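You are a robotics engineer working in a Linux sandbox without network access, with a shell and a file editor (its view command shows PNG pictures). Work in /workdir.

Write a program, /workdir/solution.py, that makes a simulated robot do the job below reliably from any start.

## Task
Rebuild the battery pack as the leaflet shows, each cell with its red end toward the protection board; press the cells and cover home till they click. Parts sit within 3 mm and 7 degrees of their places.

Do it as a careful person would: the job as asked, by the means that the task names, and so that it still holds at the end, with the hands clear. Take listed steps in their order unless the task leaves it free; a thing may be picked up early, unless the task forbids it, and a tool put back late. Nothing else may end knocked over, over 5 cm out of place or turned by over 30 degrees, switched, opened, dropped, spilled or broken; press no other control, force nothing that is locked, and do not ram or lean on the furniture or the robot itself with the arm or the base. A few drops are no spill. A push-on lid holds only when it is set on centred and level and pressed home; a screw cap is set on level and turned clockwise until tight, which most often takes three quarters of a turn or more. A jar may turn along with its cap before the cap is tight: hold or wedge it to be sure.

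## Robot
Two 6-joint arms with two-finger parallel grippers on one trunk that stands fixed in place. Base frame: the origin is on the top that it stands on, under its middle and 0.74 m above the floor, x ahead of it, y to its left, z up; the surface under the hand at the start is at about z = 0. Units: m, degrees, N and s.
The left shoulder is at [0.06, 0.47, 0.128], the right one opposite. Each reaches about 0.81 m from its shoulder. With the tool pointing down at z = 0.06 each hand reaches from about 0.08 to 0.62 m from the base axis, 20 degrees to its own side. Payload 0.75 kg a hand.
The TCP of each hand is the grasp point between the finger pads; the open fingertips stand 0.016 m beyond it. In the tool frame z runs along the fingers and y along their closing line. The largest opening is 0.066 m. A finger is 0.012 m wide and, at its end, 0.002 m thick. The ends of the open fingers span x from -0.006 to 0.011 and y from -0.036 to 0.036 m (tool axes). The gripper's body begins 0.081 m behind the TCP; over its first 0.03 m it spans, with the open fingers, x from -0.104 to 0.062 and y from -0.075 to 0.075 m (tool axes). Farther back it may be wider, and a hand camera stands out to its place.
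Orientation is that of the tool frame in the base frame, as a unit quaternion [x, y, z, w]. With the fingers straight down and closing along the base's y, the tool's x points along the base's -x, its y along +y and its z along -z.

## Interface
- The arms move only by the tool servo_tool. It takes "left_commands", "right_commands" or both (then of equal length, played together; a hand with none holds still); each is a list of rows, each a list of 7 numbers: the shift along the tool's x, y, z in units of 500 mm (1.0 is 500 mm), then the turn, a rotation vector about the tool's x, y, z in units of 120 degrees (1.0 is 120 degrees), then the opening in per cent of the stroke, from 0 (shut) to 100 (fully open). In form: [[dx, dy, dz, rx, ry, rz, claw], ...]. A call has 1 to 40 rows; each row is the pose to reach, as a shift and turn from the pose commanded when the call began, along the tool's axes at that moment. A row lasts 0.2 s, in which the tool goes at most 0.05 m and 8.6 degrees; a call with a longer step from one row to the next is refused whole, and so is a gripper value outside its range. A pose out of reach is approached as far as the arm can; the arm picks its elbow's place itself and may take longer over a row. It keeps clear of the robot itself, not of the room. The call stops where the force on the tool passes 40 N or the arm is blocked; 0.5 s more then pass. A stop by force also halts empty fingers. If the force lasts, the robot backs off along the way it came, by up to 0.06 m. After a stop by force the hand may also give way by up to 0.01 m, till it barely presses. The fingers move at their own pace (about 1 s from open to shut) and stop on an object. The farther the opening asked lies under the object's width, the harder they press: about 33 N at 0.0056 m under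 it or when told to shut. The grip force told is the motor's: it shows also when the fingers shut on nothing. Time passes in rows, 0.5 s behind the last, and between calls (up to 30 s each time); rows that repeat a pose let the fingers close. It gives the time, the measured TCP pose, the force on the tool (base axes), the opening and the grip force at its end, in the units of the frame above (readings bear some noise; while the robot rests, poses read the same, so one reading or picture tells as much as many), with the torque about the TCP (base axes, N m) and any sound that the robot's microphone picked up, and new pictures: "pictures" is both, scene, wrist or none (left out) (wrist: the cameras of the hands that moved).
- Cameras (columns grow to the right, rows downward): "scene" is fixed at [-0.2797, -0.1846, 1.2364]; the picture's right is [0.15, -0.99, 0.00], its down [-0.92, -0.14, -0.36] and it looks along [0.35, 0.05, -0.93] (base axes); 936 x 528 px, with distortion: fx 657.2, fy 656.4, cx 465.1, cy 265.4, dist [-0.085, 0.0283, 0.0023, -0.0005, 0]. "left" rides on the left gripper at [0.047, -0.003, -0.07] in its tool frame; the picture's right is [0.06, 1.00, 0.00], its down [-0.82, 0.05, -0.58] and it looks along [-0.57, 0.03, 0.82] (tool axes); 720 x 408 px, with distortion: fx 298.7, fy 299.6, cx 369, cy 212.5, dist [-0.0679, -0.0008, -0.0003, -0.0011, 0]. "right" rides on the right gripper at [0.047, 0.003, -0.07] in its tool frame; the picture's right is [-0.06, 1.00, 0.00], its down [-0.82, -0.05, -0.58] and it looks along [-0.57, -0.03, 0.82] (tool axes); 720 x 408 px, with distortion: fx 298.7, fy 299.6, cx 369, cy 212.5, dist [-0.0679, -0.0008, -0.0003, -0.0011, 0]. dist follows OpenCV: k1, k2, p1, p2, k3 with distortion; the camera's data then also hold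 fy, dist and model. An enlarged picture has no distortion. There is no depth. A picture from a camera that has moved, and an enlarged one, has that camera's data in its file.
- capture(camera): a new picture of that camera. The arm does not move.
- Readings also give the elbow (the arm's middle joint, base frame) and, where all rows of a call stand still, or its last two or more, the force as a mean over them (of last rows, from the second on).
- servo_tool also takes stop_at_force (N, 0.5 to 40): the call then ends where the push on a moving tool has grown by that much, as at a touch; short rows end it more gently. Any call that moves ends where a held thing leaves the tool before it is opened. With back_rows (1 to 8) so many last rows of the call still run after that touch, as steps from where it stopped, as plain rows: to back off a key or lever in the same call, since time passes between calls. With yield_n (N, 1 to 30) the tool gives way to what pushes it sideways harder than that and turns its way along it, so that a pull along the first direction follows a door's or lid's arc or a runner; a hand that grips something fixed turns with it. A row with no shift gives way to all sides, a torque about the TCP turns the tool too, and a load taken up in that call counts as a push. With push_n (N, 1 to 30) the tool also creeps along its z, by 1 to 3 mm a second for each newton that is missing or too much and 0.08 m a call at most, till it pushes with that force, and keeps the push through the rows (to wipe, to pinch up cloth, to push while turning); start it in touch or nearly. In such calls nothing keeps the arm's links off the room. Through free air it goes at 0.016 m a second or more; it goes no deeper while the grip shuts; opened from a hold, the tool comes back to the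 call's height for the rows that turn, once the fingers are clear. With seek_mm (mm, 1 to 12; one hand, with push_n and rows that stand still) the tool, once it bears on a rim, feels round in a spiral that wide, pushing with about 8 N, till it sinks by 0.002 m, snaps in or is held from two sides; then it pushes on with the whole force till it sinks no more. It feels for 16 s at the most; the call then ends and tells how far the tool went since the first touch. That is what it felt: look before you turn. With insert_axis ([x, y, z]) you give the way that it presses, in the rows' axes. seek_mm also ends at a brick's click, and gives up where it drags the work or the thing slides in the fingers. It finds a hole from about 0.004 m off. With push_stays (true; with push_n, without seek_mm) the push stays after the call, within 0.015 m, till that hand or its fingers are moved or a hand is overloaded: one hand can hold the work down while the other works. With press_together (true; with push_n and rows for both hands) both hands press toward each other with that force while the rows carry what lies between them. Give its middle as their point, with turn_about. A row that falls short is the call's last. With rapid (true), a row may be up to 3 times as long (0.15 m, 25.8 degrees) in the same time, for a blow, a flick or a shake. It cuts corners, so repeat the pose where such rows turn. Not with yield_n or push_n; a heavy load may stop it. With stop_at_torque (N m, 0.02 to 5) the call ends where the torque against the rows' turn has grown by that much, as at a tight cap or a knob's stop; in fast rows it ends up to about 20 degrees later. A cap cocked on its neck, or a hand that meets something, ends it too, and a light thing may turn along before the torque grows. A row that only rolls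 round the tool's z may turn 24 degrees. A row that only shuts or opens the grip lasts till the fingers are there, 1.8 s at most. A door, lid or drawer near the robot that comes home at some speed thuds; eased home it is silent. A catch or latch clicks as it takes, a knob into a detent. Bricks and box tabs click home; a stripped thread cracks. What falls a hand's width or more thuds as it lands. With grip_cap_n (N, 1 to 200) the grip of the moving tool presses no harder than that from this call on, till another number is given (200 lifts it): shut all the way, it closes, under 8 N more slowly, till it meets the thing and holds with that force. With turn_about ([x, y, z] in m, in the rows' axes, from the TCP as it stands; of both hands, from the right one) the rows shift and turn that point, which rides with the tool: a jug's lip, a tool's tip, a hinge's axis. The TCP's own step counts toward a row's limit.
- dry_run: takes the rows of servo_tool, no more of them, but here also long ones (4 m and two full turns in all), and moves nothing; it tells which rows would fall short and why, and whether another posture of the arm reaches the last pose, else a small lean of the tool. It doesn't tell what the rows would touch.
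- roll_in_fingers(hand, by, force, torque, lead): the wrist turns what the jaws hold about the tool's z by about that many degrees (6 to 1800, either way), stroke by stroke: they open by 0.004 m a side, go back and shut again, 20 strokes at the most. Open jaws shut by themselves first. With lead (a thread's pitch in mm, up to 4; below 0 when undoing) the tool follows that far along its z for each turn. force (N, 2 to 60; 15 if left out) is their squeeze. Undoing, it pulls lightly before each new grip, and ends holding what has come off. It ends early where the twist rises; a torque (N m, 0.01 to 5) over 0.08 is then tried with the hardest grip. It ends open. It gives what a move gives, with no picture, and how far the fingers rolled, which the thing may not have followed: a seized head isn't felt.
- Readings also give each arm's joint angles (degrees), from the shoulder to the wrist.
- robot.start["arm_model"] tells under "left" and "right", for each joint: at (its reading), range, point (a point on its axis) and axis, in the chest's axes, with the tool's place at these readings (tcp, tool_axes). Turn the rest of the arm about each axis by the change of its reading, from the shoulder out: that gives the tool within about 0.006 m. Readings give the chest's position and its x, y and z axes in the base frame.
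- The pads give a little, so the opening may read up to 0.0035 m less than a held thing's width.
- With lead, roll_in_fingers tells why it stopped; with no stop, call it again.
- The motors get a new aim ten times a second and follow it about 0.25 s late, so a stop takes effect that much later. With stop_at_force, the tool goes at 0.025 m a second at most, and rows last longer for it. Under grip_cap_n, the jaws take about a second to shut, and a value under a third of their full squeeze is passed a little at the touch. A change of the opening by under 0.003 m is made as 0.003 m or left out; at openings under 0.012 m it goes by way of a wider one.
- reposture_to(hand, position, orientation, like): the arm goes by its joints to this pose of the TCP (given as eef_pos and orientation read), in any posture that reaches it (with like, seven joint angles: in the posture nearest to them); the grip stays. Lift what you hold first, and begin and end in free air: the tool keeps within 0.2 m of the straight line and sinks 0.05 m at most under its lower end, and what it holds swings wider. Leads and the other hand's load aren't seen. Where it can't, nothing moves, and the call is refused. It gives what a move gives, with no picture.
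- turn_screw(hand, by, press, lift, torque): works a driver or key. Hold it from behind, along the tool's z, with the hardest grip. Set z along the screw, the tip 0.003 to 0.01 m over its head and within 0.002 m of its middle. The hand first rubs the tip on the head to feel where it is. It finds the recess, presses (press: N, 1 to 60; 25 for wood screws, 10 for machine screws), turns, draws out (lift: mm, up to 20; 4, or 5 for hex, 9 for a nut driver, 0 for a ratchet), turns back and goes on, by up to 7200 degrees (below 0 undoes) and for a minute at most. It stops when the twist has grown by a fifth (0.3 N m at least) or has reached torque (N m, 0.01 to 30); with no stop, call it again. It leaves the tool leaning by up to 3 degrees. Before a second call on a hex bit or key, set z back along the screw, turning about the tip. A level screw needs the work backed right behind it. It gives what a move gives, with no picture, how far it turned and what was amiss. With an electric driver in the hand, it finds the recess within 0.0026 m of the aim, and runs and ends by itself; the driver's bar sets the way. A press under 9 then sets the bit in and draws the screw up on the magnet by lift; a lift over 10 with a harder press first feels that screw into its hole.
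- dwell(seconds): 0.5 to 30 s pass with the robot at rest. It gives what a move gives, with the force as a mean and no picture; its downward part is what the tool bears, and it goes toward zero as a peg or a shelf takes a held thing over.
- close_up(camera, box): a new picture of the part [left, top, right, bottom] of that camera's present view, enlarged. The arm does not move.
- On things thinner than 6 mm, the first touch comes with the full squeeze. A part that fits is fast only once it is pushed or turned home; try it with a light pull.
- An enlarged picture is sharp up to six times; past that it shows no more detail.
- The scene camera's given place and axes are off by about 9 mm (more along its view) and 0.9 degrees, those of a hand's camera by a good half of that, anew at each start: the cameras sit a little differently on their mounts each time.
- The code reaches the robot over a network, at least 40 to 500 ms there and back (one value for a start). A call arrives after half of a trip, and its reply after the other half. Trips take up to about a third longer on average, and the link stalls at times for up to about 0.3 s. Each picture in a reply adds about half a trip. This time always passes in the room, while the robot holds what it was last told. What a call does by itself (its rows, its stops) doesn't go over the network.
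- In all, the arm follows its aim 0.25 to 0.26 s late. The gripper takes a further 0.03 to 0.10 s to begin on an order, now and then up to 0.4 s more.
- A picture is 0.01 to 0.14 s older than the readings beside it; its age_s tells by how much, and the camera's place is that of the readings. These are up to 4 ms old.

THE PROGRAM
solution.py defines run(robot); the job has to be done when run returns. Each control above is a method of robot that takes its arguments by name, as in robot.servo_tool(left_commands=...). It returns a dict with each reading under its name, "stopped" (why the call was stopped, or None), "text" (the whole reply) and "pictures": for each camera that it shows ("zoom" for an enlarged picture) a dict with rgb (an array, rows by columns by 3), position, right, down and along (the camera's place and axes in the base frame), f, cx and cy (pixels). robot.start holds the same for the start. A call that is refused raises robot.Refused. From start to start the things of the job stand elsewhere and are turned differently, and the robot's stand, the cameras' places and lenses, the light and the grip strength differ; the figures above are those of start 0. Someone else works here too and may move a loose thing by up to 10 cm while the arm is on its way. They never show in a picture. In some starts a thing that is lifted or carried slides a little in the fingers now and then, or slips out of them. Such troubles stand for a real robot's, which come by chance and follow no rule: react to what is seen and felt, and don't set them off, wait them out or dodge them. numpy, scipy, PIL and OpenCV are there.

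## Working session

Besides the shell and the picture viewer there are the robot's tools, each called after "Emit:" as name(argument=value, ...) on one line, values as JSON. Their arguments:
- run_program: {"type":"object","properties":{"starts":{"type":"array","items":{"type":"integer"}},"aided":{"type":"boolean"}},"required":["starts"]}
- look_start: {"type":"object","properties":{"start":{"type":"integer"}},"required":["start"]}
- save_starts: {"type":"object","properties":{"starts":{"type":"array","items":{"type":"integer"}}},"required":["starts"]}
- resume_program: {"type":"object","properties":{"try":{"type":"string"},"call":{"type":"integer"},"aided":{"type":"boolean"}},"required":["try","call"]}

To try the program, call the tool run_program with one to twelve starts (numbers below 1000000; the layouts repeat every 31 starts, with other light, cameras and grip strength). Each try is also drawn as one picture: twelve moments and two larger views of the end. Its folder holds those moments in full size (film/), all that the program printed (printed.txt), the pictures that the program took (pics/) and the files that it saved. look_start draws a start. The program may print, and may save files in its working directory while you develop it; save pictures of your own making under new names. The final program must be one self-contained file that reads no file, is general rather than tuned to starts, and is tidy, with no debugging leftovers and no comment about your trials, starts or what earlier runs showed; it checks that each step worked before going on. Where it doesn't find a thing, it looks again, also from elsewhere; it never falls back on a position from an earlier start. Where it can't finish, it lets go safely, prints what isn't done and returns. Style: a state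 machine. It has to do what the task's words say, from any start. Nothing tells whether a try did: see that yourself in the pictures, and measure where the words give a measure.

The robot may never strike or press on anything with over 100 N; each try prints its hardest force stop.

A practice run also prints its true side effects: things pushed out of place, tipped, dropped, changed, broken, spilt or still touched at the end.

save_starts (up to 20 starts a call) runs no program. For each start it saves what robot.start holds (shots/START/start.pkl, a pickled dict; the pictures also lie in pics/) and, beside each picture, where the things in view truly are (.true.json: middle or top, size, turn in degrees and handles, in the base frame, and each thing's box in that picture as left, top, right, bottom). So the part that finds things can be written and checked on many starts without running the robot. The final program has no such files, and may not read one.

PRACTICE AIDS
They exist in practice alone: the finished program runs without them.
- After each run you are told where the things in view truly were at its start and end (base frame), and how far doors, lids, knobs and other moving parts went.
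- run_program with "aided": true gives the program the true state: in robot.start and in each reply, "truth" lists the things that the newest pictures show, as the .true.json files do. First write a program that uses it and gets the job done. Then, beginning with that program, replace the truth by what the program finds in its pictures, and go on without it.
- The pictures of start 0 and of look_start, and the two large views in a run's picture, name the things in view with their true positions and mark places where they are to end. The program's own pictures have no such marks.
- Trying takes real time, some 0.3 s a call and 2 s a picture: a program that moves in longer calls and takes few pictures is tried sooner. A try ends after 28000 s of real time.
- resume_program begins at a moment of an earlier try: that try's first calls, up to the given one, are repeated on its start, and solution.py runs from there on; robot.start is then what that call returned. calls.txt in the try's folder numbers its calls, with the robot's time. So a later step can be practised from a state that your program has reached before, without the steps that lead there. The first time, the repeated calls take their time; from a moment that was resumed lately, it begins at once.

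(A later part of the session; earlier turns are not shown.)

```bash
cd /workdir && cat src/50_plan.py src/60_sight.py
```

```text
# ---------------------------------------------------------------- choosing grips, ways into seats, and routes

HOVER = 42.0  # the hand looks at a part from this far before it takes hold
LIFT = 45.0
SLACK = 7.0  # by how much the fingers open wider than a part
SHALLOWEST = 9  # by how much a grip may stay short of its full depth
PITCHES = np.arange(-40, 41, 8)
FAR = 15.0  # clearances count up to here
RELAY = 40.0  # the cost of putting a part down on its way, to take a better hold


def grips(width, height, depth, offsets, yaws=(0, 180), cost=0.0):
    """Poses of the tool in a part's frame, each with the width that it holds and its cost."""
    return [(hand((offset, 0, height), yaw, pitch) @ pose((0, 0, depth)), width, cost + (offset / 10) ** 2)
            for yaw in yaws for pitch in PITCHES for offset in offsets]


class Kind:
    """A sort of part: its looks, its bulk, the height of its origin as it lies, and the ways to take hold of it."""

    def __init__(self, name, solids, bulk, rest, options, leans=(0,)):
        self.name, self.solids, self.bulk, self.rest = name, solids, bulk, rest
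        self.grips, self.widths, self.costs = map(np.array, zip(*options))
        self.leans = np.array([pose(axes=turn(EX, lean)) for lean in leans])
        self.round = len(leans) > 1
        self.points = np.vstack([np.linspace(a, b, int(np.linalg.norm(b - a) / 12) + 2)
                                 for solid in bulk for a, b in solid.corners[solid.all_edges()]])


CELLS = Kind("cell", CELL, [rod([(-32.5, 9.4), (32.5, 9.4)], sides=8)], 9.1,
             grips(18, 0, 7, (0, -8, 8, -16, 16, -24, 24)), np.arange(-54, 55, 6))
PCBS = Kind("protection board", PCB, PCB[:2], 0.0, grips(9, 9, 0, (0,)) + grips(22, 9, 0, (0,), (-90, 90), 2.0))
COVERS = Kind("cover", COVER, COVER[:1], 0.0, grips(58, 6, 0, (0, -12, 12, -24, 24, -40, 40)))


class Part:
    def __init__(self, kind, T):
        self.kind, self.T = kind, unrolled(T) if kind.round else T

    def bulk(self):
        return [solid.at(self.T) for solid in self.kind.bulk]


def unrolled(T, up=EZ):
    """A round part's pose, turned about its x so that its z points up as far as it can."""
    across = unit(np.cross(up, T[:3, 0]))
    return pose(T[:3, 3], np.c_[T[:3, 0], across, np.cross(T[:3, 0], across)])


class Seat:
    """A place for a part. Each of its ways is a row of the part's poses: it hovers at the first, and is in free air
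    for the first 'free' of them. Laid in, it stands no more than 'proud' above its pose; pressed, it has a 'top'."""

    def __init__(self, name, kind, stage, poses, ways, free, proud, top=None):
        self.name, self.kind, self.stage, self.poses, self.ways = name, kind, stage, poses, np.array(ways)
        self.free, self.proud, self.top = free, proud, top
        self.filled, self.clicked, self.tries, self.presses = False, False, 0, 0

    def holds(self, T, across=2.5, height=2.5, angle=4.5):
        """Whether a part at a pose, if any, lies in the seat."""
        if T is None:
            return False
        T = Part(self.kind, T).T
        shift = T[:3, 3] - self.poses[0][:3, 3]
        return np.hypot(*shift[:2]) < across and shift[2] < height and min(gap(T, home)[1] for home in self.poses) < angle


def straight_ways(poses, heights):
    return [[raised(T, height) for height in heights] for T in poses]


def cell_ways(x, y):
    """A cell goes in with one end low, is slid till that end meets its contact, and is then laid level."""
    steps = ((-2.5, 57, 10), (-2.5, 47, 10), (-2.5, 37.5, 10), (3, 37.5, 10), (3, 33.5, 3), (2, 30.5, 0), (0.5, 26.5, 0))
    return [[pose((x + end * shift, y, z), turn(EY, end * slope) @ turn(EX, lean)) for shift, z, slope in steps]
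            for end in SIDES for lean in range(-24, 25, 6)]


def leaflet_seats():
    """The seats in the leaflet's order: the board, the far row of cells, the near row, the cover."""
    pegs, lid = [pose((104.1, 0, 18), turn(EZ, side * 90)) for side in SIDES], [pose((0, 0, 19))]
    cells = [Seat(f"cell {k + 1} of the {row} row", CELLS, stage, [pose((x, y, 26))], cell_ways(x, y), 3, 8.0, 33.0)
             for stage, row, y in ((1, "far", ROW_Y), (2, "near", -ROW_Y)) for k, x in enumerate(SLOT_X)]
    return [Seat("protection board", PCBS, 0, pegs, straight_ways(pegs, (26, 11, 8, -3)), 3, 2.5), *cells,
            Seat("cover", COVERS, 3, lid, straight_ways(lid, (36, 22, 14, 9, -3)), 4, 3.5, 37.5)]


def floor(place):
    """The height at which things lie at a place: in the shell, on the kit board or on the table."""
    x, y = np.abs(place[:2])
    return 21.0 if x < 121 and y < 29 else 5.0 if x < 220 and y < 120 else 0.0


def clearance(solids, poses, points):
    """For each of an array of poses, how near the points that ride on it come to any of the solids."""
    flat = poses.reshape(-1, 4, 4).astype(np.float32)
    placed = points.astype(np.float32) @ flat[:, :3, :3].transpose(0, 2, 1) + flat[:, None, :3, 3]
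    placed = np.ascontiguousarray(placed.reshape(-1, 3).T)
    least = np.full(placed.shape[1], FAR)
    low, high = placed.min(1, initial=1e9), placed.max(1, initial=-1e9)
    for solid in solids:
        start, end = solid.corners.min(0) - FAR, solid.corners.max(0) + FAR
        if (start < high).all() and (end > low).all():
            near = np.flatnonzero(placed[2] < end[2])
            near = near[((placed[:, near].T > start) & (placed[:, near].T < end)).all(1)]
            least[near] = np.minimum(least[near], solid.depth(placed[:, near].T))
    return least.reshape(len(flat), len(points)).min(1).reshape(poses.shape[:-2])


def tilt(poses):
    return np.degrees(np.arccos(np.clip(-poses[..., 2, 2], -1, 1)))


def crowding(room, comfort, least):
    """The cost of a clearance."""
    return np.where(room > least, 6 * np.maximum(1 - room / comfort, 0) ** 2, np.inf)


class Bench:
    """What stands where, and what the hands can do about it."""

    def __init__(self, arms):
        self.arms, self.seats, self.loose, self.fixtures = arms, leaflet_seats(), [], {}
        self.barred = []

    def placed(self):
        return [Part(seat.kind, seat.poses[0]) for seat in self.seats if seat.filled]

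    def wanted(self, kind):
        return sum(seat.kind is kind and not seat.filled for seat in self.seats)

    def firm(self):
        """What a hand must never touch on its way."""
        parts = [solid for part in self.placed() for solid in part.bulk()]
        return parts + self.fixtures.get("leaflet", []) + UPRIGHTS + [solid.at(self.arms[0].base) for solid in ROBOT]

    def yielding(self, but=None):
        """What a finger may edge aside a little, where there is no other way to a part."""
        return [solid for part in self.loose if part is not but for solid in part.bulk()] + self.fixtures.get("tray", [])

    def obstacles(self, but=None):
        return self.firm() + self.yielding(but)

    def strain(self, arm, poses):
        """The cost of poses that stretch the arm, bring a joint near its end, or are like one that it would not reach."""
        q = arm.solve(poses)
        room = arm.chain.room(q)
        for owner, T in self.barred:
            if owner is arm:
                room[np.abs((poses - T)[..., :3, :] * (60, 60, 60, 1)).max((-1, -2)) < 10] = 0
        return np.where(room > 1, np.maximum(3 - room, 0) ** 2 + np.maximum(3 - q[..., 2] / 20, 0) ** 2, np.inf)

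    def grasps(self, part):
        """The tool's poses for each lean and grip of a part, and what they cost each arm."""
        kind = part.kind
        poses = part.T @ kind.leans[:, None] @ kind.grips
        cost = np.where(tilt(poses) < 54, (tilt(poses) / 15) ** 2 + kind.costs, np.inf)
        for width in set(kind.widths):
            mine = np.isfinite(cost) & (kind.widths == width)
            shut, opened = hand_points(width), hand_points(min(width + SLACK, STROKE))
            chosen, back = poses[mine], np.zeros(mine.sum())
            for _ in range(SHALLOWEST + 1):
                blocked = (clearance(GROUND, chosen, shut[:8]) < 0.6) | (clearance(GROUND, chosen, opened[:8]) < -1.8)
                chosen[blocked] = chosen[blocked] @ pose((0, 0, -1))
                back += blocked
            extra = np.where(back > SHALLOWEST, np.inf, back ** 2 / 6 + 5 * np.maximum(back - 5, 0))
            sound = np.isfinite(extra)
            for solids, points, comfort, least in ((self.firm(), opened, 6, -1), (self.yielding(part), opened, 6, -9),
                                                   (GROUND, opened[24:], 3, -1)):
                extra[sound] += crowding(clearance(solids, chosen[sound], points), comfort, least)
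            poses[mine] = chosen
            cost[mine] += extra
        course = np.array([poses, poses @ pose((0, 0, -HOVER)), raised(poses, LIFT)])
        return poses, {arm: cost + self.strain(arm, course).max(0) for arm in self.arms}

    def layings(self, seat, holds, widths, but=None):
        """What each way into a seat costs each arm, for each of some poses of the tool in the part's frame."""
        course = seat.ways[:, None, [0, 2, -1]] @ holds[:, None]
        cost = (tilt(course).max(-1) / 12) ** 2
        for width in set(widths):
            mine = (widths == width) & (cost < 20)
            room = clearance(self.obstacles(but), raised(course[mine][:, -1], 2), hand_points(min(width + 5, STROKE)))
            cost[mine] += crowding(room, 2, -1)
        cost[cost >= 20] = np.inf
        return {arm: cost + self.strain(arm, course).max(-1) for arm in self.arms}

    def best(self, part, grasps, seat, layings):
        """The cheapest plan for one part and one seat."""
        poses, costs = grasps
        plans = []
        for arm in self.arms:
            total = costs[arm] + np.minimum(layings[arm].min(0), RELAY)
            lean, grip = np.unravel_index(total.argmin(), total.shape)
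            plans.append(Plan(total[lean, grip], arm, part, seat, poses[lean, grip], part.kind.widths[grip]))
        return min(plans, key=lambda plan: plan.cost)

    def plans(self):
        """Shares the loose parts out among the empty seats; gives the plans for the next stage, the best first."""
        first = next(seat for seat in self.seats if not seat.filled)
        kind = first.kind
        seats = [seat for seat in self.seats if seat.kind is kind and not seat.filled]
        grasps = {part: self.grasps(part) for part in self.loose if part.kind is kind}
        layings = {seat: self.layings(seat, kind.grips, kind.widths) for seat in seats}
        table = [[self.best(part, grasps[part], seat, layings[seat]) for seat in seats] for part in grasps]
        costs = np.reshape([min(plan.cost, 100) * (1.05 if plan.seat.stage == first.stage else 1)
                            for row in table for plan in row], (-1, len(seats)))
        shared = [table[row][column] for row, column in zip(*linear_sum_assignment(costs))]
        return sorted((plan for plan in shared if plan.seat.stage == first.stage), key=lambda plan: plan.cost)

    def replan(self, plan):
        """The best plan for the same part and seat, now that the part is known better; a grip like the last is favoured."""
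        poses, costs = self.grasps(plan.part)
        change = np.abs((poses - plan.grasp)[..., :3, :] * (60, 60, 60, 1)).max((-1, -2))
        costs = {arm: cost + np.minimum(change / 12, 2) + 2 * (arm is not plan.arm) for arm, cost in costs.items()}
        kind = plan.part.kind
        return self.best(plan.part, (poses, costs), plan.seat, self.layings(plan.seat, kind.grips, kind.widths, plan.part))

    def cheapest(self, poses, costs, opening, arms):
        """Of some poses of an empty hand, the best one that is clear, and the arm for it."""
        room = clearance(self.obstacles() + GROUND, poses, hand_points(opening))
        totals = np.array([costs + crowding(room, FAR, 5) + self.strain(arm, poses) + 2 * arm.parked for arm in arms])
        number, index = np.unravel_index(totals.argmin(), totals.shape)
        return (arms[number], poses[index]) if np.isfinite(totals.min()) else (None, None)

    def vantage(self, point, distance):
        """An arm and a pose from which its camera sees a point from above, clear of the fingers."""
        poses = np.array([hand((0, 0, 0), *angles) for angles in product(range(0, 360, 45), *[range(-30, 31, 15)] * 2)])
        cameras = poses @ self.arms[0].mount
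        rays = cameras[:, :3, :3] @ unit((0, -0.3, 1))
        poses[:, :3, 3] += point - distance * rays - cameras[:, :3, 3]
        return self.cheapest(poses, (tilt(poses) / 20) ** 2 + 12 * (1 + rays[:, 2]), STROKE, self.arms)

    def resting_place(self, plan, hold):
        """The held part's pose at a free, flat spot from which one of the hands can bring it to its seat."""
        kind = plan.part.kind
        spots = np.array([pose((x, y, kind.rest + floor((x, y))), turn(EZ, yaw))
                          for x, y, yaw in product(range(-280, 301, 30), range(-200, 101, 30), range(0, 360, 45))])
        flat = np.array([len({floor(corner) for corner in move(T, kind.bulk[0].corners)}) == 1 for T in spots])
        spots = spots[flat & (clearance(GROUND, raised(spots, 2), kind.points) > 1)
                      & (clearance(self.obstacles(), spots, kind.points) > 12)]
        central = kind.costs == 0
        layings = self.layings(plan.seat, kind.grips[central], kind.widths[central])
        again = spots[:, None] @ kind.grips[central]
        onward = np.min([self.strain(arm, again) + (tilt(again) / 15) ** 2 + layings[arm].min(0) for arm in self.arms],
                        (0, 2))
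        poses = spots[:, None] @ kind.leans
        cost = (np.minimum(onward, RELAY) + np.linalg.norm((spots - plan.arm.tool())[:, :3, 3], axis=1) / 100)[:, None]
        cost = cost + (tilt(poses @ hold) / 15) ** 2 + self.strain(plan.arm, poses @ hold)
        cost += self.strain(plan.arm, raised(poses @ hold, LIFT))
        sound, points = np.isfinite(cost), hand_points(min(plan.width + SLACK, STROKE))
        cost[sound] += (crowding(clearance(self.obstacles(), poses[sound] @ hold, points), 10, 3)
                        + crowding(clearance(GROUND, poses[sound] @ hold, points), 1, -2.5))
        return poses.reshape(-1, 4, 4)[cost.argmin()] if np.isfinite(cost.min(initial=np.inf)) else None

    def route(self, arm, goal, load):
        """Joint angles on the way to a posture: even in the joints, bowed up or aside as far as it takes to be clear."""
        solids = self.obstacles() + GROUND
        points = np.vstack([hand_points(max(arm.width, arm.opening)), load])
        shares = np.linspace(0, 1, 49)
        even = arm.tool(arm.q + shares[:, None] * (goal - arm.q))
        need = min(10, *clearance(solids, even[[0, -1]], points)) - 1
        bow = np.sin(np.minimum(2 * np.minimum(shares, 1 - shares) / 0.6, 1) * np.pi / 2)
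        best = (min(need, 0), None)
        for aside, up in sorted(product((0, -30, 30, -70, 70, -120), (0, 12, 25, 45, 80, 130)), key=np.linalg.norm):
            poses = even.copy()
            poses[:, 1:3, 3] += np.outer(bow, (aside, up))
            path = arm.solve(poses)
            reached = arm.chain.room(path).min() > min(0.3, *arm.chain.room(path[[0, -1]])) - 0.01
            if reached and np.abs(np.diff(path, axis=0)).max() < 20:
                room = clearance(solids, poses, points).min()
                if room > need:
                    return path
                best = max(best, (room, path), key=lambda option: option[0])
        return best[1]


class Plan:
    """An arm takes a part at a pose of the tool, across some width, and brings it to a seat."""

    def __init__(self, cost, arm, part, seat, grasp, width):
        self.cost, self.arm, self.part, self.seat, self.grasp, self.width = cost, arm, part, seat, grasp, width


# ---------------------------------------------------------------- recognising things

TABLE = ((-340, 400), (-330, 240))
# For each kind: the grain of the search in mm, its step in degrees, and how much of the outlines of its
# first two solids has to be found.
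SEARCH = {CELLS: (2.0, 10, (0.5, 0.5)), COVERS: (4.0, 4, (0.45, 0.3)), PCBS: (1.5, 10, (0.7, 0.3))}


def surround(T, solids, margin):
    """The corners of a box round a shape at a pose."""
    corners = np.vstack([solid.corners for solid in solids])
    return move(T, block(*np.c_[corners.min(0) - (margin, margin, 0), corners.max(0) + (margin, margin, 0)]).corners)


def area_corners(area):
    return block(*area, (0, 40)).corners


def convincing(fit, kind):
    return fit.whole(0.5, 16) and all(fit.good(least, 8, fit.owner == k) for k, least in enumerate(SEARCH[kind][2]))


def find_shell(view, camera, area):
    """The shell's pose in the camera's frame; it lies across the robot's front."""
    fits = [fit_outline(view, SHELL + [KIT_BOARD], inv(camera) @ T, [10, 10, 8, 0.7, 0.7, 4], [6, 4, 3, 2], spacing=3)
            for _, T in hunt(view, camera, JIG, area, 0, 3.0, np.arange(-105, -74, 3), 3)]
    fits = [fit for fit in fits if fit.good(0.6, 40, fit.owner < len(SHELL))]
    return max(fits, key=lambda fit: fit.support).T if fits else None


def find_fixture(view, camera, solids, area, blinds=()):
    """The pose of a large thing that stands in an area of the table, or None."""
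    T = inv(camera) @ pose((*np.mean(area, 1), 0))
    T = slide(view, solids, T, np.ptp(area, axis=1) / 2, np.arange(-9, 9.1, 1.5), pitch=3, blockers=blinds)
    fit = fit_outline(view, solids, T, [5, 5, 0.5, 0.1, 0.1, 2], [6, 4, 3], blinds, spacing=3)
    return camera @ fit.T if fit.good(0.38) else None


def find_parts(view, camera, kind, area, count, blinds=(), depth=1.0):
    """The parts of a kind that a picture shows in an area, the surest first; 'depth' is the doubt about their height."""
    grain, angle, _ = SEARCH[kind]
    height, eye, parts = kind.rest + 3, camera[:3, 3], []
    for _, T in hunt(view, camera, kind.solids[:2], area, height, grain, np.arange(0, 360, angle), count):
        T = pose((eye - T[:3, 3]) * (kind.rest + floor(T[:3, 3]) - height) / (eye[2] - height)) @ T
        fit = fit_outline(view, kind.solids, inv(camera) @ T, [6, 6, depth, 0.5, depth, 6], [4, 3, 2, 1.5], blinds,
                          spacing=2)
        if convincing(fit, kind):
            parts.append(Part(kind, camera @ fit.T))
    return parts


def best_fit(fits):
    """The pose that the best of some fits gives, if it is good enough; no more are made after a very good one."""
    best = None
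    for fit in fits:
        if fit.whole(best.support if best else 0.6):
            best = fit
        if fit.whole(0.75):
            break
    return best and best.T


def refine_part(view, camera, part, blinds):
    """A part's pose from a close picture, or None if it isn't near where it was thought to be."""
    solids, doubt = part.kind.solids, [6, 6, 6, 0.5 if part.kind.round else 6, 6, 6]
    starts = (slide(view, solids, inv(camera) @ part.T, (12, 12), (-8, -4, 0, 4, 8), lifts, 2, blinds)
              for lifts in ((-4, 0, 4), (8, 12, 16, 20), (-8, -12)))
    T = best_fit(fit_outline(view, solids, T, doubt, [4, 3, 2, 1, 1, 0.7], blinds, spacing=3) for T in starts)
    return None if T is None else camera @ T


def refine_held(view, arm, kind, held):
    """A held part's pose in the tool's frame, where it may have slid or swung between the fingers; or None."""
    blinds, doubt = arm.blinds(), [4, 2, 4, 0.5 if kind.round else 4, 6, 3]
    swung = [inv(arm.mount) @ pose(TIP, turn(EY, swing)) @ pose(-TIP) @ held for swing in (0, -12, 12, -25, 25)]
    starts = chain(swung[:1], (slide(view, kind.solids, T, (24, 2), (0,), (-8, -4, 0, 4), 2, blinds) for T in swung))
    T = best_fit(fit_outline(view, kind.solids, T, doubt, [3, 2, 1.5, 1, 0.7], blinds, spacing=3) for T in starts)
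    return None if T is None else arm.mount @ T


def fit_shell(view, arm, placed=(), search=0, load=()):
    """The shell in a hand's picture, looked for up to 'search' mm from where the arm's readings put it."""
    solids = SHELL + [solid.at(part.T) for part in placed for solid in part.kind.solids]
    camera, blinds = arm.camera(), arm.blinds() + list(load)
    ray = camera[:3, :3] @ (0, -0.4, 1)
    pivot = np.array([np.clip(camera[0, 3] + ray[0] * (15 - camera[2, 3]) / ray[2], -110, 110), 0, 15])
    if not search:
        return fit_outline(view, solids, inv(camera), [2] * 3 + [0.6] * 3, [3, 2, 1.5, 1, 1], blinds, pivot)
    T = slide(view, solids, inv(camera), (search, search), (-4, 0, 4), np.linspace(-1, 1, 5) * min(search / 2, 16), 3.0,
              blinds, pivot)
    return fit_outline(view, solids, T, [15] * 3 + [5] * 3, [8, 8, 6, 4, 2, 1, 1], blinds, pivot, 5)


def fit_fingertips(views, arm):
    """The fingers in the camera's frame. They are what stays dark in all of some pictures."""
    solids, first = fingers(arm.width), views[0]
    view = View(np.max([view.rgb for view in views], 0), first.f, first.centre, first.told)
    T = slide(view, solids, inv(arm.mount), (13.5, 13.5), (0,), np.arange(-14, 14.1, 2), 1.5, pivot=TIP)
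    return fit_outline(view, solids, T, [5, 5, 5, 0.3, 0.3, 0.5], [3, 2, 1, 0.7], pivot=TIP, spacing=2)


def find_seated(view, camera, seat, blinds):
    """The pose of a part that a picture shows in a seat, the right way round, or None."""
    fit = fit_outline(view, seat.kind.solids, inv(camera) @ seat.poses[0], [2] * 6, [2, 1.5, 1, 1], blinds, spacing=2)
    return camera @ fit.T if fit.whole(0.68) else None
```

```bash
cd /workdir && cat src/70_job.py
```

```text
# ---------------------------------------------------------------- the job, as a state machine

PARK = (270, 480, 250)  # in the base frame, to the arm's own side
SHELL_AREA = ((100, 450), (-220, 220))  # in the base frame
# What else stands on the table: the shape that is looked for, the shape that is kept clear of, and where to look.
FIXTURES = {"leaflet": (LEAFLET_FACE, LEAFLET, ((-120, 150), (110, 230))), "tray": (TRAY[:1], TRAY, ((-470, -340), (10, 200)))}
# Views of the shell for calibrating: fingertips' x and height, yaw, pitch and lean, mirrored for the left arm.
CALIBRATION_VIEWS = ((70, 95, 0, 0, 0), (70, 60, 0, 0, -15), (20, 55, 0, -18, 0), (95, 60, 0, 12, 8),
                     (30, 60, 180, 0, 0), (60, 80, 180, 10, 12), (50, 70, 45, 0, 0))
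PUSHES = (9, 15, 21, 28, 35, 42)  # newtons, asked one after the other till the click
MOST_TRIES, MOST_SEARCHES, MOST_REFUSALS = 8, 3, 4


class Job:
    """Each state is a method that returns the next state, or None at the end."""

    def __init__(self, robot):
        self.robot = robot
        self.arms = [Arm(robot, side) for side in ("right", "left")]
        self.bench = Bench(self.arms)
        self.calibration = self.scene = None
        self.uncalibrated = list(self.arms)
        self.ghosts = []  # parts that the scene camera showed, but that a hand's camera didn't find
        self.plan = self.way = None
        self.inspected = False
        self.hold = None  # the tool's pose in the frame of the part that it holds
        self.shell = np.eye(4)  # the shell's pose as the working hand last saw it
        self.searches = self.refusals = 0
        self.trouble = None

    def run(self):
        state = self.begin
        while state is not None:
            try:
                state = state()
            except self.robot.Refused:
                self.refusals += 1
                if self.refusals > 2 * MOST_REFUSALS:
                    state = self.report
                elif self.refusals > MOST_REFUSALS or self.scene is None:
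                    state = self.give_up("the robot refused its orders")
                else:
                    state = self.recover

    # ------------------------------------------------------------ moving about

    def parking(self, arm):
        return arm.base @ pose(np.multiply(PARK, (1, -arm.sign, 1)), DOWN)

    def route(self, arm, T):
        load = np.zeros((0, 3))
        if self.hold is not None and arm is self.plan.arm:
            load = move(inv(self.hold), self.plan.part.kind.points)
        return self.bench.route(arm, arm.solve(T), load)

    def park(self, *arms):
        for arm in arms:
            if not arm.parked:
                arm.opening = STROKE if arm.width > STROKE - 2 else arm.opening
                path = self.route(arm, self.parking(arm))
                arm.parked = path is not None and arm.sweep(path)
        return all(arm.parked for arm in arms)

    def travel(self, arm, T, then=()):
        """Takes a hand to a pose, if the robot will let it go there and on through further poses."""
        if not self.park(*[other for other in self.arms if other is not arm]):
            return False
        path = self.route(arm, T)
        if path is None or not arm.reaches(np.vstack([path, *[arm.solve(further) for further in then]])):
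            self.bench.barred.append((arm, T))
            return False
        arm.parked = False
        return arm.sweep(path)

    def holding(self):
        return self.hold is not None and -4.5 < self.plan.arm.width - self.plan.width < 4

    def let_go(self):
        """Opens the fingers a little and takes them up and away."""
        arm, self.hold = self.plan.arm, None
        arm.grip(min(self.plan.width + SLACK, STROKE))
        arm.glide(raised(arm.tool(), 30))

    def look_at(self, point, distance, frame=None):
        """Brings a hand's camera over a point; gives the arm and its picture."""
        arm, T = self.bench.vantage(np.array(point, float), distance)
        if arm is not None:
            arm.opening = STROKE
        return (arm, arm.look(frame)) if arm is not None and self.travel(arm, T) else (None, None)

    # ------------------------------------------------------------ finding out where things are

    def begin(self):
        """Takes both hands out of the view and finds the shell, which all other places are measured from."""
        for arm in self.arms:
            arm.parked = arm.glide(raised(arm.tool(), 20), self.parking(arm), pace=25)
        told = View.of(self.robot.start["pictures"]["scene"]).told
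        for view in self.overviews(told):
            shell = find_shell(view, view.told, SHELL_AREA)
            if shell is not None:
                shell = view.told @ shell
                self.scene = inv(shell) @ told
                self.calibration = Calibration(self.arms, inv(pose((*shell[:2, 3], 0), turn(EZ, heading(shell[:3, 0])))))
                return self.survey
        return self.give_up("the shell was not found")

    def overviews(self, told):
        """Pictures of where the shell may stand: the scene camera's, then those of the hands from above."""
        for margin in (150, 400):
            yield close_up(self.robot, "scene", move(inv(told), area_corners(np.add(SHELL_AREA, (-margin, margin)))))
        for arm, y in product(self.arms, (200, 80)):
            arm.glide(pose((200, -arm.sign * y, 250), DOWN), pace=25)
            view = arm.look()
            arm.parked = arm.glide(self.parking(arm), pace=25)
            yield view

    def note(self, view, camera, area, blinds=(), depth=1.0, ghosts=()):
        """Adds the missing parts that a picture shows to those known."""
        for kind in SEARCH:
            for part in find_parts(view, camera, kind, area, 12, blinds, depth) if self.missing(kind) else ():
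                taken = [solid for other in self.bench.loose + self.bench.placed()
                         if other.kind is kind or kind is PCBS for solid in other.bulk()]
                taken += [solid for solids in self.bench.fixtures.values() for solid in solids]
                column = part.T[:3, 3] + np.outer(np.arange(-10, 11, 5), EZ)
                known = any(solid.depth(column).min() < 0 for solid in taken)
                false = any(ghost.kind is kind and gap(ghost.T, part.T)[0] < 5 for ghost in ghosts)
                if self.missing(kind) and not known and not false:
                    self.bench.loose.append(part)

    def note_fixtures(self, view, camera, blinds=()):
        for name, (face, solids, area) in FIXTURES.items():
            T = None if name in self.bench.fixtures else find_fixture(view, camera, face, area, blinds)
            if T is not None:
                self.bench.fixtures[name] = [solid.at(T) for solid in solids]

    def missing(self, kind):
        return self.bench.wanted(kind) - sum(part.kind is kind for part in self.bench.loose)

    def survey(self):
        """Finds the leaflet, the tray and the loose parts with the scene camera."""
        self.park(*self.arms)
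        if len(self.bench.fixtures) < len(FIXTURES):
            frame = np.vstack([move(pose((*np.mean(area, 1), 0)), surround(np.eye(4), solids, 60))
                               for _, solids, area in FIXTURES.values()])
            self.note_fixtures(close_up(self.robot, "scene", move(inv(self.scene), frame)), self.scene)
        self.bench.loose = []
        self.note(close_up(self.robot, "scene", move(inv(self.scene), area_corners(TABLE))), self.scene, TABLE,
                  ghosts=self.ghosts)
        return self.calibrate if self.uncalibrated else self.search

    def calibrate(self):
        """Lets one hand look at the shell from several sides, to learn where its fingers and camera truly are."""
        arm, views, sights = self.uncalibrated[0], [], 0
        arm.opening = STROKE
        for x, z, yaw, pitch, lean in CALIBRATION_VIEWS:
            shifts = np.arange(-30, 121, 15)
            poses = np.array([hand((arm.sign * (x + shift), 0, z), yaw + 90 - 90 * arm.sign, pitch, arm.sign * lean + more)
                              for more in (0, -10 * arm.sign, 10 * arm.sign) for shift in shifts])
            costs = np.concatenate([(shifts / 30) ** 2 + extra for extra in (0, 3, 3)])
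            _, T = self.bench.cheapest(poses, costs, STROKE, [arm])
            if sights == 5 or T is None or not self.travel(arm, T):
                continue
            views.append(arm.look())
            self.calibration.add_tip(arm, fit_fingertips(views, arm))
            fit = fit_shell(views[-1], arm, search=12 if sights else 54)
            if fit.good(0.6, 150):
                self.calibration.add(arm, fit)
                sights += 1
        if sights < 3 or arm not in self.calibration.tips:
            return self.give_up(f"the {arm.side} hand could not make out the shell")
        self.uncalibrated.pop(0)
        return self.calibrate if self.uncalibrated else self.search

    def search(self):
        """Looks with the hands' cameras for things that the scene camera didn't show; for parts first round the mast."""
        for name, (_, _, area) in FIXTURES.items():
            arm, view = (None, None) if name in self.bench.fixtures else self.look_at((*np.mean(area, 1), 0), 350)
            if view is not None:
                self.note_fixtures(view, arm.camera(), arm.blinds())
        mast = self.arms[0].base[:2, 3]
        stations = product(*[np.arange(low + 70, high, 140) for low, high in TABLE])
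        for x, y in sorted(stations, key=lambda station: np.linalg.norm(station - mast - (0, 100))):
            if not any(self.missing(kind) for kind in SEARCH):
                return self.choose
            arm, view = self.look_at((x, y, 10), 260)
            if view is not None:
                self.note(view, arm.camera(), ((x - 180, x + 180), (y - 180, y + 180)), arm.blinds(), 4.0)
        self.ghosts, self.searches = [], self.searches + 1
        return self.choose

    # ------------------------------------------------------------ bringing one part to its seat

    def choose(self):
        """Picks the next part, its seat, the arm and the grip."""
        if all(seat.filled for seat in self.bench.seats):
            return self.finish
        plans = self.bench.plans()
        if not plans:
            return self.survey if self.searches < MOST_SEARCHES else self.give_up("a part was not found")
        self.plan = plans[0]
        if not np.isfinite(self.plan.cost):
            return self.give_up(f"no hand can take the {self.plan.part.kind.name}")
        closing = self.plan.part.kind is COVERS and floor(self.plan.part.T[:3, 3]) < 10
        return self.retry(self.plan.seat, self.inspect if closing else self.approach)

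    def retry(self, seat, state):
        seat.tries += 1
        return state if seat.tries <= MOST_TRIES else self.give_up(f"the {seat.name} took too many tries")

    def inspect(self):
        """Sights the shell from where the cover will hide it, and makes sure that all sits right under the cover."""
        plan, inside = self.plan, self.bench.seats[:-1]
        arm, view = plan.arm, None
        arm.opening = STROKE
        if self.travel(arm, plan.seat.ways[0, 0] @ inv(plan.part.T) @ plan.grasp):
            view = arm.look()
            self.sight_shell(view, arm)
        shell = self.shell
        for seat in inside if not self.inspected else ():
            if view is None or not seat.holds(find_seated(view, inv(self.shell) @ arm.camera(), seat, arm.blinds())):
                arm, view = self.look_at(seat.poses[0][:3, 3], 150)
                if view is not None and not seat.holds(find_seated(view, self.sight_shell(view, arm), seat, arm.blinds())):
                    seat.filled = seat.holds(self.examine(seat), 3, 3, 7)
                    view = None
        self.shell, self.inspected = shell, all(seat.filled for seat in inside)
        return self.approach if self.inspected else self.survey

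    def examine(self, seat):
        """Looks closely at a seat; gives the pose of a part that lies in it or nearly so, or None."""
        part = Part(seat.kind, raised(seat.poses[0], 4))
        self.bench.loose.append(part)
        arm, view = self.look_at(part.T[:3, 3], 150, surround(part.T, seat.kind.solids, 25))
        self.bench.loose.remove(part)
        if view is None:
            return None
        camera = self.sight_shell(view, arm, [solid.at(inv(arm.camera()) @ part.T) for solid in seat.kind.solids])
        T = find_seated(view, camera, seat, arm.blinds())
        return T if seat.holds(T) else refine_part(view, camera, part, arm.blinds())

    def sight_shell(self, view, arm, load=()):
        """Notes where a hand's picture shows the shell; gives the camera's pose in the shell's frame."""
        fit = fit_shell(view, arm, self.bench.placed(), load=load)
        if not fit.good(0.6, 100):
            fit = fit_shell(view, arm, self.bench.placed(), 9, load)
        self.shell = arm.camera() @ fit.T if fit.good(0.5, 100) else np.eye(4)
        return inv(self.shell) @ arm.camera()

    def approach(self):
        """Hovers over the part and measures it with the hand's camera."""
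        arm, part, seat = self.plan.arm, self.plan.part, self.plan.seat
        for _ in range(3):
            plan, hover = self.plan, self.plan.grasp @ pose((0, 0, -HOVER))
            arm.opening = min(plan.width + 28, STROKE)
            if not self.travel(arm, hover, (plan.grasp, raised(plan.grasp, LIFT))):
                self.bench.barred.append((arm, plan.grasp))
                return self.choose
            T = refine_part(arm.look(surround(part.T, part.kind.solids, 14)), arm.camera(), part, arm.blinds())
            if T is None:
                self.bench.barred.append((arm, plan.grasp))
                return self.look_around
            part.T = Part(part.kind, T).T
            self.plan = self.bench.replan(plan)
            distance, angle = gap(self.plan.grasp, plan.grasp)
            if not np.isfinite(self.plan.cost) or self.plan.arm is not arm:
                break
            if distance < 18 and angle < 20:
                return self.grasp
        return self.choose

    def look_around(self):
        """The part isn't where it was: looks for it nearby, else over the whole table."""
        arm, lost = self.plan.arm, self.plan.part
        self.bench.loose.remove(lost)
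        arm.opening = STROKE
        arm.glide(raised(arm.tool(), 40))
        area = lost.T[:2, 3:] + (-150, 150)
        self.note(arm.look(), arm.camera(), area, arm.blinds(), 6.0)
        if not self.missing(lost.kind):
            return self.choose
        self.ghosts.append(lost)
        return self.survey

    def grasp(self):
        """Closes the fingers on the part and lifts it."""
        plan, arm = self.plan, self.plan.arm
        near = plan.grasp @ pose((0, 0, -20))
        arm.opening = min(plan.width + SLACK, STROKE)
        arm.glide(near)
        arm.settle(near, 1.0, 1.5)
        arm.glide(plan.grasp, pace=5)
        if gap(arm.tool(), plan.grasp)[0] < 6:
            arm.settle(plan.grasp, 1.5, 1.0, 2, 2)
            arm.grip(0)
            held = inv(arm.tool()) @ plan.part.T
            held[1, 3] = 0
            self.take(held)
        if not self.holding():
            self.bench.barred.append((arm, plan.grasp))
            self.let_go()
            return self.choose
        self.bench.loose.remove(plan.part)
        arm.glide(raised(arm.tool(), LIFT))
        return self.carry

    def take(self, held):
        self.hold = inv(unrolled(held, -EZ) if self.plan.part.kind.round else held)

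    def best_way(self):
        plan = self.plan
        costs = self.bench.layings(plan.seat, self.hold[None], np.array([plan.width]))[plan.arm][:, 0]
        costs += [gap(plan.arm.tool(), way[0] @ self.hold)[1] / 90 for way in plan.seat.ways]
        return plan.seat.ways[costs.argmin()] if np.isfinite(costs.min()) else None

    def carry(self):
        """Brings the part over its seat, and measures both the part in the fingers and the shell."""
        plan, arm, kind = self.plan, self.plan.arm, self.plan.part.kind
        for _ in range(3):
            self.way = self.best_way()
            if not self.holding() or self.way is None or not self.travel(arm, self.way[0] @ self.hold):
                break
            view = arm.look(surround(arm.tool() @ inv(self.hold), kind.solids, 22))
            held = refine_held(view, arm, kind, inv(self.hold))
            if held is None:
                break
            self.take(held)
            if kind is not COVERS:
                self.sight_shell(view, arm, [solid.at(inv(arm.mount) @ held) for solid in kind.solids])
            self.way = self.best_way()
            if self.way is not None and gap(arm.tool(), self.way[0] @ self.hold)[1] < 20:
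                return self.lay
        return self.recover

    def lay(self):
        """Lowers the part into its seat and lets go."""
        seat, arm = self.plan.seat, self.plan.arm
        goals = self.shell @ self.way @ self.hold
        arm.clicked = False
        for goal in goals[1:seat.free]:
            arm.glide(goal, pace=4)
            arm.settle(goal, 0.7, 1.3, 0.6 if seat.kind is COVERS else 1.2, 4)
        arm.glide(*goals[seat.free:], pace=3)
        if not self.holding():
            return self.recover
        if (inv(self.shell) @ arm.tool() @ inv(self.hold) - seat.poses[0])[2, 3] > seat.proud:
            arm.glide(raised(arm.tool(), 20))
            return self.retry(seat, self.carry)
        self.let_go()
        seat.clicked, seat.presses = arm.clicked, 0
        return self.check if seat.top is None else self.press

    def press(self):
        """Pushes on the part with the fingertips, harder and harder till it clicks: on its middle, then toward its ends."""
        seat, worker = self.plan.seat, self.plan.arm
        opening, reach = (9, 15) if seat.kind.round else (20, 70)
        spot = seat.poses[0][:2, 3] + ((0, -reach, reach)[seat.presses], 0)
        seat.presses += 1
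        angles = np.array(list(product((0, 180), (0, -8, 8, -16, 16), (0, -4, 4, -8, 8, -12, 12))))
        poses = np.array([hand((*spot, seat.top + 14), *each) for each in angles])
        costs = (angles[:, 1] / 8) ** 2 + (angles[:, 2] / 4) ** 2 + (poses[:, :3, 0] @ worker.tool()[:3, 0] < 0)
        arm, T = self.bench.cheapest(poses, costs, opening, self.arms)
        if arm is None:
            return self.check
        arm.opening, arm.clicked = opening, seat.clicked
        T = self.shell @ T if arm is worker else T
        if not self.travel(arm, T):
            return self.check
        arm.settle(T, 1.0, 2.0)
        arm.glide(raised(T, -9.5), pace=3)
        sunk = arm.push(PUSHES, move(T, TIP)[2] - 7) < move(T, TIP)[2] - 12
        arm.glide(raised(arm.tool(), 20))
        seat.clicked = arm.clicked
        seat.filled = seat.clicked and sunk
        return self.choose if seat.filled else self.check

    def check(self):
        """Looks whether the part sits in its seat. If it nearly does it is pressed again, else it counts as loose."""
        seat = self.plan.seat
        T = self.examine(seat)
        seat.filled = seat.holds(T) and (seat.top is None or seat.clicked)
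        if seat.filled:
            return self.choose
        if seat.top is not None and seat.presses < 3 and seat.holds(T, 4, 9, 9):
            return self.press
        if T is None:
            return self.survey
        self.bench.loose.append(Part(seat.kind, T))
        return self.choose

    # ------------------------------------------------------------ when something has gone amiss

    def put_down(self):
        """Sets a part that is still in the fingers down on a free spot."""
        arm = self.plan.arm
        for _ in range(3):
            spot = self.bench.resting_place(self.plan, self.hold) if self.holding() else None
            if spot is not None and self.travel(arm, raised(spot, 30) @ self.hold):
                arm.glide(raised(spot, 5) @ self.hold)
                break
        if self.holding():
            T = arm.tool() @ inv(self.hold)
            arm.glide(raised(arm.tool(), floor(T[:3, 3]) + self.plan.part.kind.rest - T[2, 3]), pace=4)
        self.let_go()

    def recover(self):
        if self.hold is not None:
            self.put_down()
        return self.survey

    def give_up(self, trouble):
        self.trouble = trouble
        return self.finish

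    def finish(self):
        """Lets go of everything and takes the hands away."""
        if self.hold is not None:
            self.put_down()
        if self.scene is not None:
            self.park(*self.arms)
        return self.report

    def report(self):
        left = [seat.name for seat in self.bench.seats if not seat.filled]
        print(f"Stopped because {self.trouble}. Not done: {', '.join(left)}." if left else "The pack is assembled.")


def run(robot):
    Job(robot).run()
```

```bash
cd /workdir && cat dev/debug.py dev/build.sh dev/base.py dev/sub.py dev/lg.sh dev/plan1.py dev/lay.py
```

```text
# ================= dev logging (not part of the final program)
import pickle as _pk, re as _re, time as _time, traceback as _tb, io as _io
np.set_printoptions(precision=1, suppress=True, linewidth=200)
_LOG, _OUT, _J, _N, _T = [], [], [], [0], []
def _p(*a): _OUT.append(' '.join(x if isinstance(x, str) else ('%.2f' % x if isinstance(x, (float, np.floating)) else str(x)) for x in a))
def _xt(r): return [l for l in r['text'].split('\n') if not _re.match(r'(left|right)_(eef_pos|orientation|ft_force|moment|gripper_width|finger_force|joint angles|elbow|mean force):|time:|stops so far|chest |(left|right) joints allow', l)]
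def _f(T): return '(%.1f %.1f %.1f|y%.1f p%.1f r%.1f)' % (*T[:3, 3], heading(T[:3, 0]), np.degrees(np.arcsin(T[2, 0])), np.degrees(np.arcsin(T[2, 1])))
def _h(T): return '(%.1f %.1f %.1f|t%.0f)' % (*move(T, TIP), tilt(T))
class _Robot:
    def __init__(s, r): s.r, s.start, s.Refused, s.last = r, r.start, r.Refused, None
    def servo_tool(s, **k):
        _N[0] += 1
        if _N[0] > globals().get('MAX_CALLS', 750): raise RuntimeError('dev cap')
        try: t = _time.time(); r = s.r.servo_tool(**k); _T.append(('s', len(list(k.values())[0]), _time.time() - t, r['time']))
        except s.Refused as e: _p('   REFUSED', str(e)[:200]); raise
        s.last = r; side = list(k)[0].split('_')[0]; F = np.array(r[side + '_ft_force'])
        if _xt(r) or r['stopped'] or np.linalg.norm(F) > 22: _p('   ! call', _N[0], side, r['stopped'], str(_xt(r))[:260], F)
        return r
    def dry_run(s, **k):
        _N[0] += 1; t = _time.time(); r = s.r.dry_run(**k); _T.append(('d', len(list(k.values())[0]), _time.time() - t, 0))
        if 'short' in r['text']: _p('   dry', r['text'][:300])
        return r
    def close_up(s, **k):
        _N[0] += 1; t = _time.time(); r = s.r.close_up(**k); _T.append((k['camera'], r['pictures']['zoom']['f'], _time.time() - t, 0)); p = dict(r['pictures']['zoom']); p['rgb'] = cv2.imencode('.jpg', np.ascontiguousarray(p['rgb']), [1, 96, cv2.IMWRITE_JPEG_SAMPLING_FACTOR, cv2.IMWRITE_JPEG_SAMPLING_FACTOR_444])[1]
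        e = dict(name=_STATE[0], camera=k['camera'], pic=p, truth=r.get('truth'), scene=_J[0].scene, base=_J[0].arms[0].base)
        for a in _J[0].arms:
            if a.side == k['camera']: e.update(q=a.q, w=a.width, tool=a.tool(), mount=a.mount, hold=_J[0].hold)
        e['placed'] = [(x.kind.name, x.T) for x in _J[0].bench.placed()]; e['loose'] = [(x.kind.name, x.T) for x in _J[0].bench.loose]
        if _J[0].plan: e['part'] = (_J[0].plan.part.kind.name, _J[0].plan.part.T)
        _LOG.append(e); _p('   pic', len(_LOG) - 1, k['camera'], 'f%.0f' % p['f']); return r
_STATE = ['']
def _wrap_state(name):
    fn = getattr(Job, name)
    def w(s):
        _STATE[0] = name; t = _time.process_time(); _p('>', name, 'call', _N[0]); nxt = fn(s)
        if name == 'choose' and s.plan: _p('   plan', s.plan.seat.name, s.plan.arm.side, s.plan.cost, _f(s.plan.part.T), _h(s.plan.grasp), 'try', s.plan.seat.tries)
        if name in ('survey', 'search', 'look_around'): _p('   loose', *[x.kind.name[:2] + _f(x.T) for x in s.bench.loose])
        if name == 'approach' and s.plan: _p('   plan', s.plan.arm.side, s.plan.cost, _h(s.plan.grasp))
        if name == 'grasp': _p('   width', s.plan.arm.width, 'held', _f(inv(s.hold)) if s.hold is not None else None)
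        if name == 'calibrate': _p('   x', s.calibration.x, 'res', np.abs(s.calibration.misses(s.calibration.x)[30:]).max())
        _SEQ.append(name); _CPU[name] = _CPU.get(name, 0) + _time.process_time() - t
        return nxt
    setattr(Job, name, w)
_SEQ, _CPU = [], {}
for _n in 'begin survey calibrate search choose inspect approach look_around grasp carry lay press check recover finish shove'.split():
    if hasattr(Job, _n): _wrap_state(_n)
_fo = fit_outline; _FITS = []
def fit_outline(*a, **k):
    f = _fo(*a, **k); _FITS.append(f); return f
def _wrap_fn(name, show):
    fn = globals()[name]
    def w(*a, **k):
        _FITS.clear(); r = fn(*a, **k); _p('  ', name, show(r, *a), *['%.2f/%d(e%.2f/%d)' % (f.support, len(f.found), f.found[f.ends].mean() if f.ends.any() else 0, f.ends.sum()) for f in _FITS[:6]]); return r
    globals()[name] = w
_o = lambda r, *a: None if r is None else _f(r)
_wrap_fn('refine_part', _o); _wrap_fn('refine_held', _o); _wrap_fn('find_fixture', _o); _wrap_fn('find_shell', _o)
_wrap_fn('fit_shell', lambda r, v, arm, *a: unstep(inv(r.hinge) @ arm.camera() @ r.T @ r.hinge) / DEGREES)
_wrap_fn('fit_fingertips', lambda r, *a: move(r.T, TIP)); _wrap_fn('find_seated', lambda r, v, c, seat, b: '%s %s %s' % (seat.holds(r), seat.name, _f(c @ _FITS[-1].T)))
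def _wrap_arm(name, show):
    fn = getattr(Arm, name)
    def w(s, *a, **k):
        r = fn(s, *a, **k); _p('     ', name, r, *show(s, *a)); return r
    setattr(Arm, name, w)
_F = lambda s: np.array(_J[0].robot.last[s.side + '_ft_force'])
_wrap_arm('settle', lambda s, T, *a: (move(s.tool(), TIP) - move(T, TIP), gap(s.tool(), T)[1]))
_wrap_arm('glide', lambda s, *T: (_h(s.tool()), move(s.tool(), TIP) - move(T[-1], TIP), _F(s)))
_wrap_arm('grip', lambda s, o: (o, s.width, _h(s.tool())))
_wrap_arm('bear', lambda s, o: (o, _h(s.tool()), _F(s)))
def run(robot):
    t0 = _time.time(); j = Job(_Robot(robot)); _J.append(j)
    if 'STOP_AT' in globals(): setattr(Job, STOP_AT, lambda s: s.finish)
    try: j.run()
    except Exception: _p(_tb.format_exc()); print(_tb.format_exc()[-300:])
    finally:
        _p('cpu', str({k: round(v) for k, v in _CPU.items()}))
        open('log.txt', 'w').write('\n'.join(_OUT) + '\n'); _pk.dump(_LOG, open('log.pkl', 'wb')); _pk.dump((t0, _time.time(), _T), open('time.pkl', 'wb'))
        print(''.join(x[:2] + ' ' for x in _SEQ if x not in ('grasp', 'carry', 'lay', 'approach')), len(_LOG), 'pics', _N[0], 'calls')
#!/bin/bash
# build.sh [final | EXTRA python line]
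cd /workdir
if [ "$1" = final ]; then cat src/*.py > solution.py; else (cat src/*.py dev/debug.py; echo "$1") > solution.py; fi
python -c "import ast;ast.parse(open('/workdir/solution.py').read())" && python -m pyflakes solution.py 2>/dev/null | head
import glob,pickle,sys,time,json,os
def load(upto='99'):
    src=''.join(open(f).read() for f in sorted(glob.glob('/workdir/src/*.py')) if os.path.basename(f)[:2]<=upto)
    g={}; exec(compile(src,'solution','exec'),g); return g
globals().update({k:v for k,v in load(os.environ.get('UPTO','99')).items() if k!='__builtins__'})
np.set_printoptions(precision=2,suppress=True,linewidth=170)
from PIL import Image
sys.path.insert(0,'/workdir/dev')
from mont import mont
def overlay(view,solids,T,blockers=(),up=1,img=None,reach=3):
    if img is None: img=cv2.resize(view.rgb.astype(np.uint8),None,fx=up,fy=up,interpolation=cv2.INTER_CUBIC)
    tags,points,_,inward,target,strength=match(view,solids,T,reach,blockers)
    px=view.pixels(move(T,points)); miss=((target-px)*inward).sum(1)
    for p,m,s in zip(px,miss,strength):
        q=np.round((p+0.5)*up-0.5).astype(int)
        cv2.rectangle(img,tuple(map(int,q)),tuple(map(int,q+(up>1))),(0,255,0) if (abs(m)<1.2 and s>.25) else (255,0,255),-1)
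    return img
def undist(p):
    K=np.array([[p['f'],0,p['cx']],[0,p.get('fy',p['f']),p['cy']],[0,0,1]]); K2=K.copy(); K2[1,1]=p['f']
    q=dict(p); q['rgb']=cv2.undistort(np.ascontiguousarray(p['rgb']),K,np.array(p['dist']),None,K2); return View.of(q)
def loadlog(d):
    d=glob.glob("/workdir/runs/%03d_start%s"%(int(str(d).split(":")[0]),(str(d).split(":")+["*"])[1]))[0]
    L=pickle.load(open(d+'/log.pkl','rb'))
    for e in L:
        if e['pic']['rgb'].ndim<3: e['pic']['rgb']=cv2.imdecode(e['pic']['rgb'],1)
    return L
class LoggedArm:
    def __init__(s,e): s.e=e; s.mount=e['mount']; s.width=e['w']
    def camera(s): return s.e['tool']@s.mount
    def tool(s): return s.e['tool']
    def blinds(s): return [x.at(inv(s.mount)) for x in fingers(s.width)]
KINDS={k.name:k for k in (CELLS,PCBS,COVERS)} if 'COVERS' in globals() else {}
def gam(im): return (255*(np.clip(im,0,255)/255)**0.7).astype(np.uint8)
def sub(p,old,new):
    p='/workdir/'+p; s=open(p).read(); assert s.count(old)==1,(p,old,s.count(old)); open(p,'w').write(s.replace(old,new))
def between(p,a,b,new):
    p='/workdir/'+p; s=open(p).read(); i=s.index(a); j=s.index(b,i) if b else len(s); open(p,'w').write(s[:i]+new+s[j:])
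#!/bin/bash
# lg.sh RUN START : filtered log
grep -v "glide True\|settle True\|bear \|pic \|width" /workdir/runs/$(printf %03d $1)_start$2/log.txt
from base import *
from lay import layout
def bench(n):
    st=pickle.load(open(f'../shots/{n}/start.pkl','rb')); l=layout(n)
    arms=[Arm(type('R',(),dict(start=st))(),s) for s in ('right','left')]
    for a in arms: a.base=l['Bw']
    B=Bench(arms); lf=[t for t in l['raw'] if t['name']=='battery leaflet'][0]
    LT=l['Bw']@pose(np.r_[np.array(lf['centre'][:2])*1e3,0],turn(EZ,lf['yaw']))@pose((0,-96.5,0))
    B.fixtures=dict(leaflet=[s.at(LT) for s in LEAFLET],tray=[s.at(l['tray']@pose((0,0,-20))) for s in TRAY])
    def lift(T,kind):
        T=T.copy(); 
        if kind is CELLS and 9.5<T[2,3]<13.9: T[2,3]=14
        if kind is PCBS and 1<T[2,3]<5: T[2,3]=5
        return Part(kind,T)
    B.loose=[lift(T,CELLS) for T in l['cells']]+[lift(l['board'],PCBS),Part(COVERS,l['cover'])]
    return B
if __name__=='__main__':
  for n in map(int,sys.argv[1:]) if len(sys.argv)>1 else range(31):
    B=bench(n); t0=time.time(); out=[]
    while not all(s.filled for s in B.seats):
        p=B.plans()[0]; g=inv(p.part.T)@p.grasp
        out.append('%s%.0f/t%.0f'%(p.arm.side[0],p.cost,tilt(p.grasp))+('(%.0f,%.0f z%.1f)'%(*p.part.T[:2,3],move(g,TIP)@g[:3,2]) if p.cost>6 else ''))
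        B.loose.remove(p.part); p.seat.filled=True
    print(n,'%.1fs'%(time.time()-t0),*out)
from base import *
def truth(n):
    th={}
    for c in ('left','right','scene'):
        p=f'/workdir/shots/{n}/pics/000_{c}.true.json'
        if os.path.exists(p):
            for t in json.load(open(p))['things']: th[(t['name'],tuple(t['centre']))]=t
    return list(th.values())
def layout(n):
    tr=truth(n); sh=[t for t in tr if 'tray' in t['name']][0]
    Bw=inv(pose((sh['centre'][0]*1e3-105,sh['centre'][1]*1e3-375,0),turn(EZ,-90)))
    out=dict(Bw=Bw,cells=[],raw=tr,shell=sh)
    for t in tr:
        if 'cloth' in t['name']: continue
        yaw=t['yaw']-(90 if 'protection' in t['name'] else 0); z=t['centre'][2]*1e3
        if 'protection' in t['name']: z-=10
        if 'cover' in t['name']: z-=9
        T=Bw@pose((t['centre'][0]*1e3,t['centre'][1]*1e3,z),turn(EZ,yaw))
        if 'cell' in t['name']: out['cells'].append(T)
        else: out[t['name'].split()[-1] if 'kit' not in t['name'] else 'kit']=T
    return out
if __name__=='__main__':
    f=lambda T:'(%4.0f %4.0f %2.0f|%4.0f)'%(*T[:3,3],heading(T[:3,0]))
    for n in range(22,34):
        l=layout(n); b=inv(l['Bw'])
        print('%2d'%n,f(b),'leaf',f(l['leaflet']) if 'leaflet' in l else '-','tray',f(l['tray']) if 'tray' in l else '-','cov',f(l['cover']) if 'cover' in l else '-','pcb',f(l['board']) if 'board' in l else '-')
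        print('     ',*[f(c) for c in l['cells']])
```

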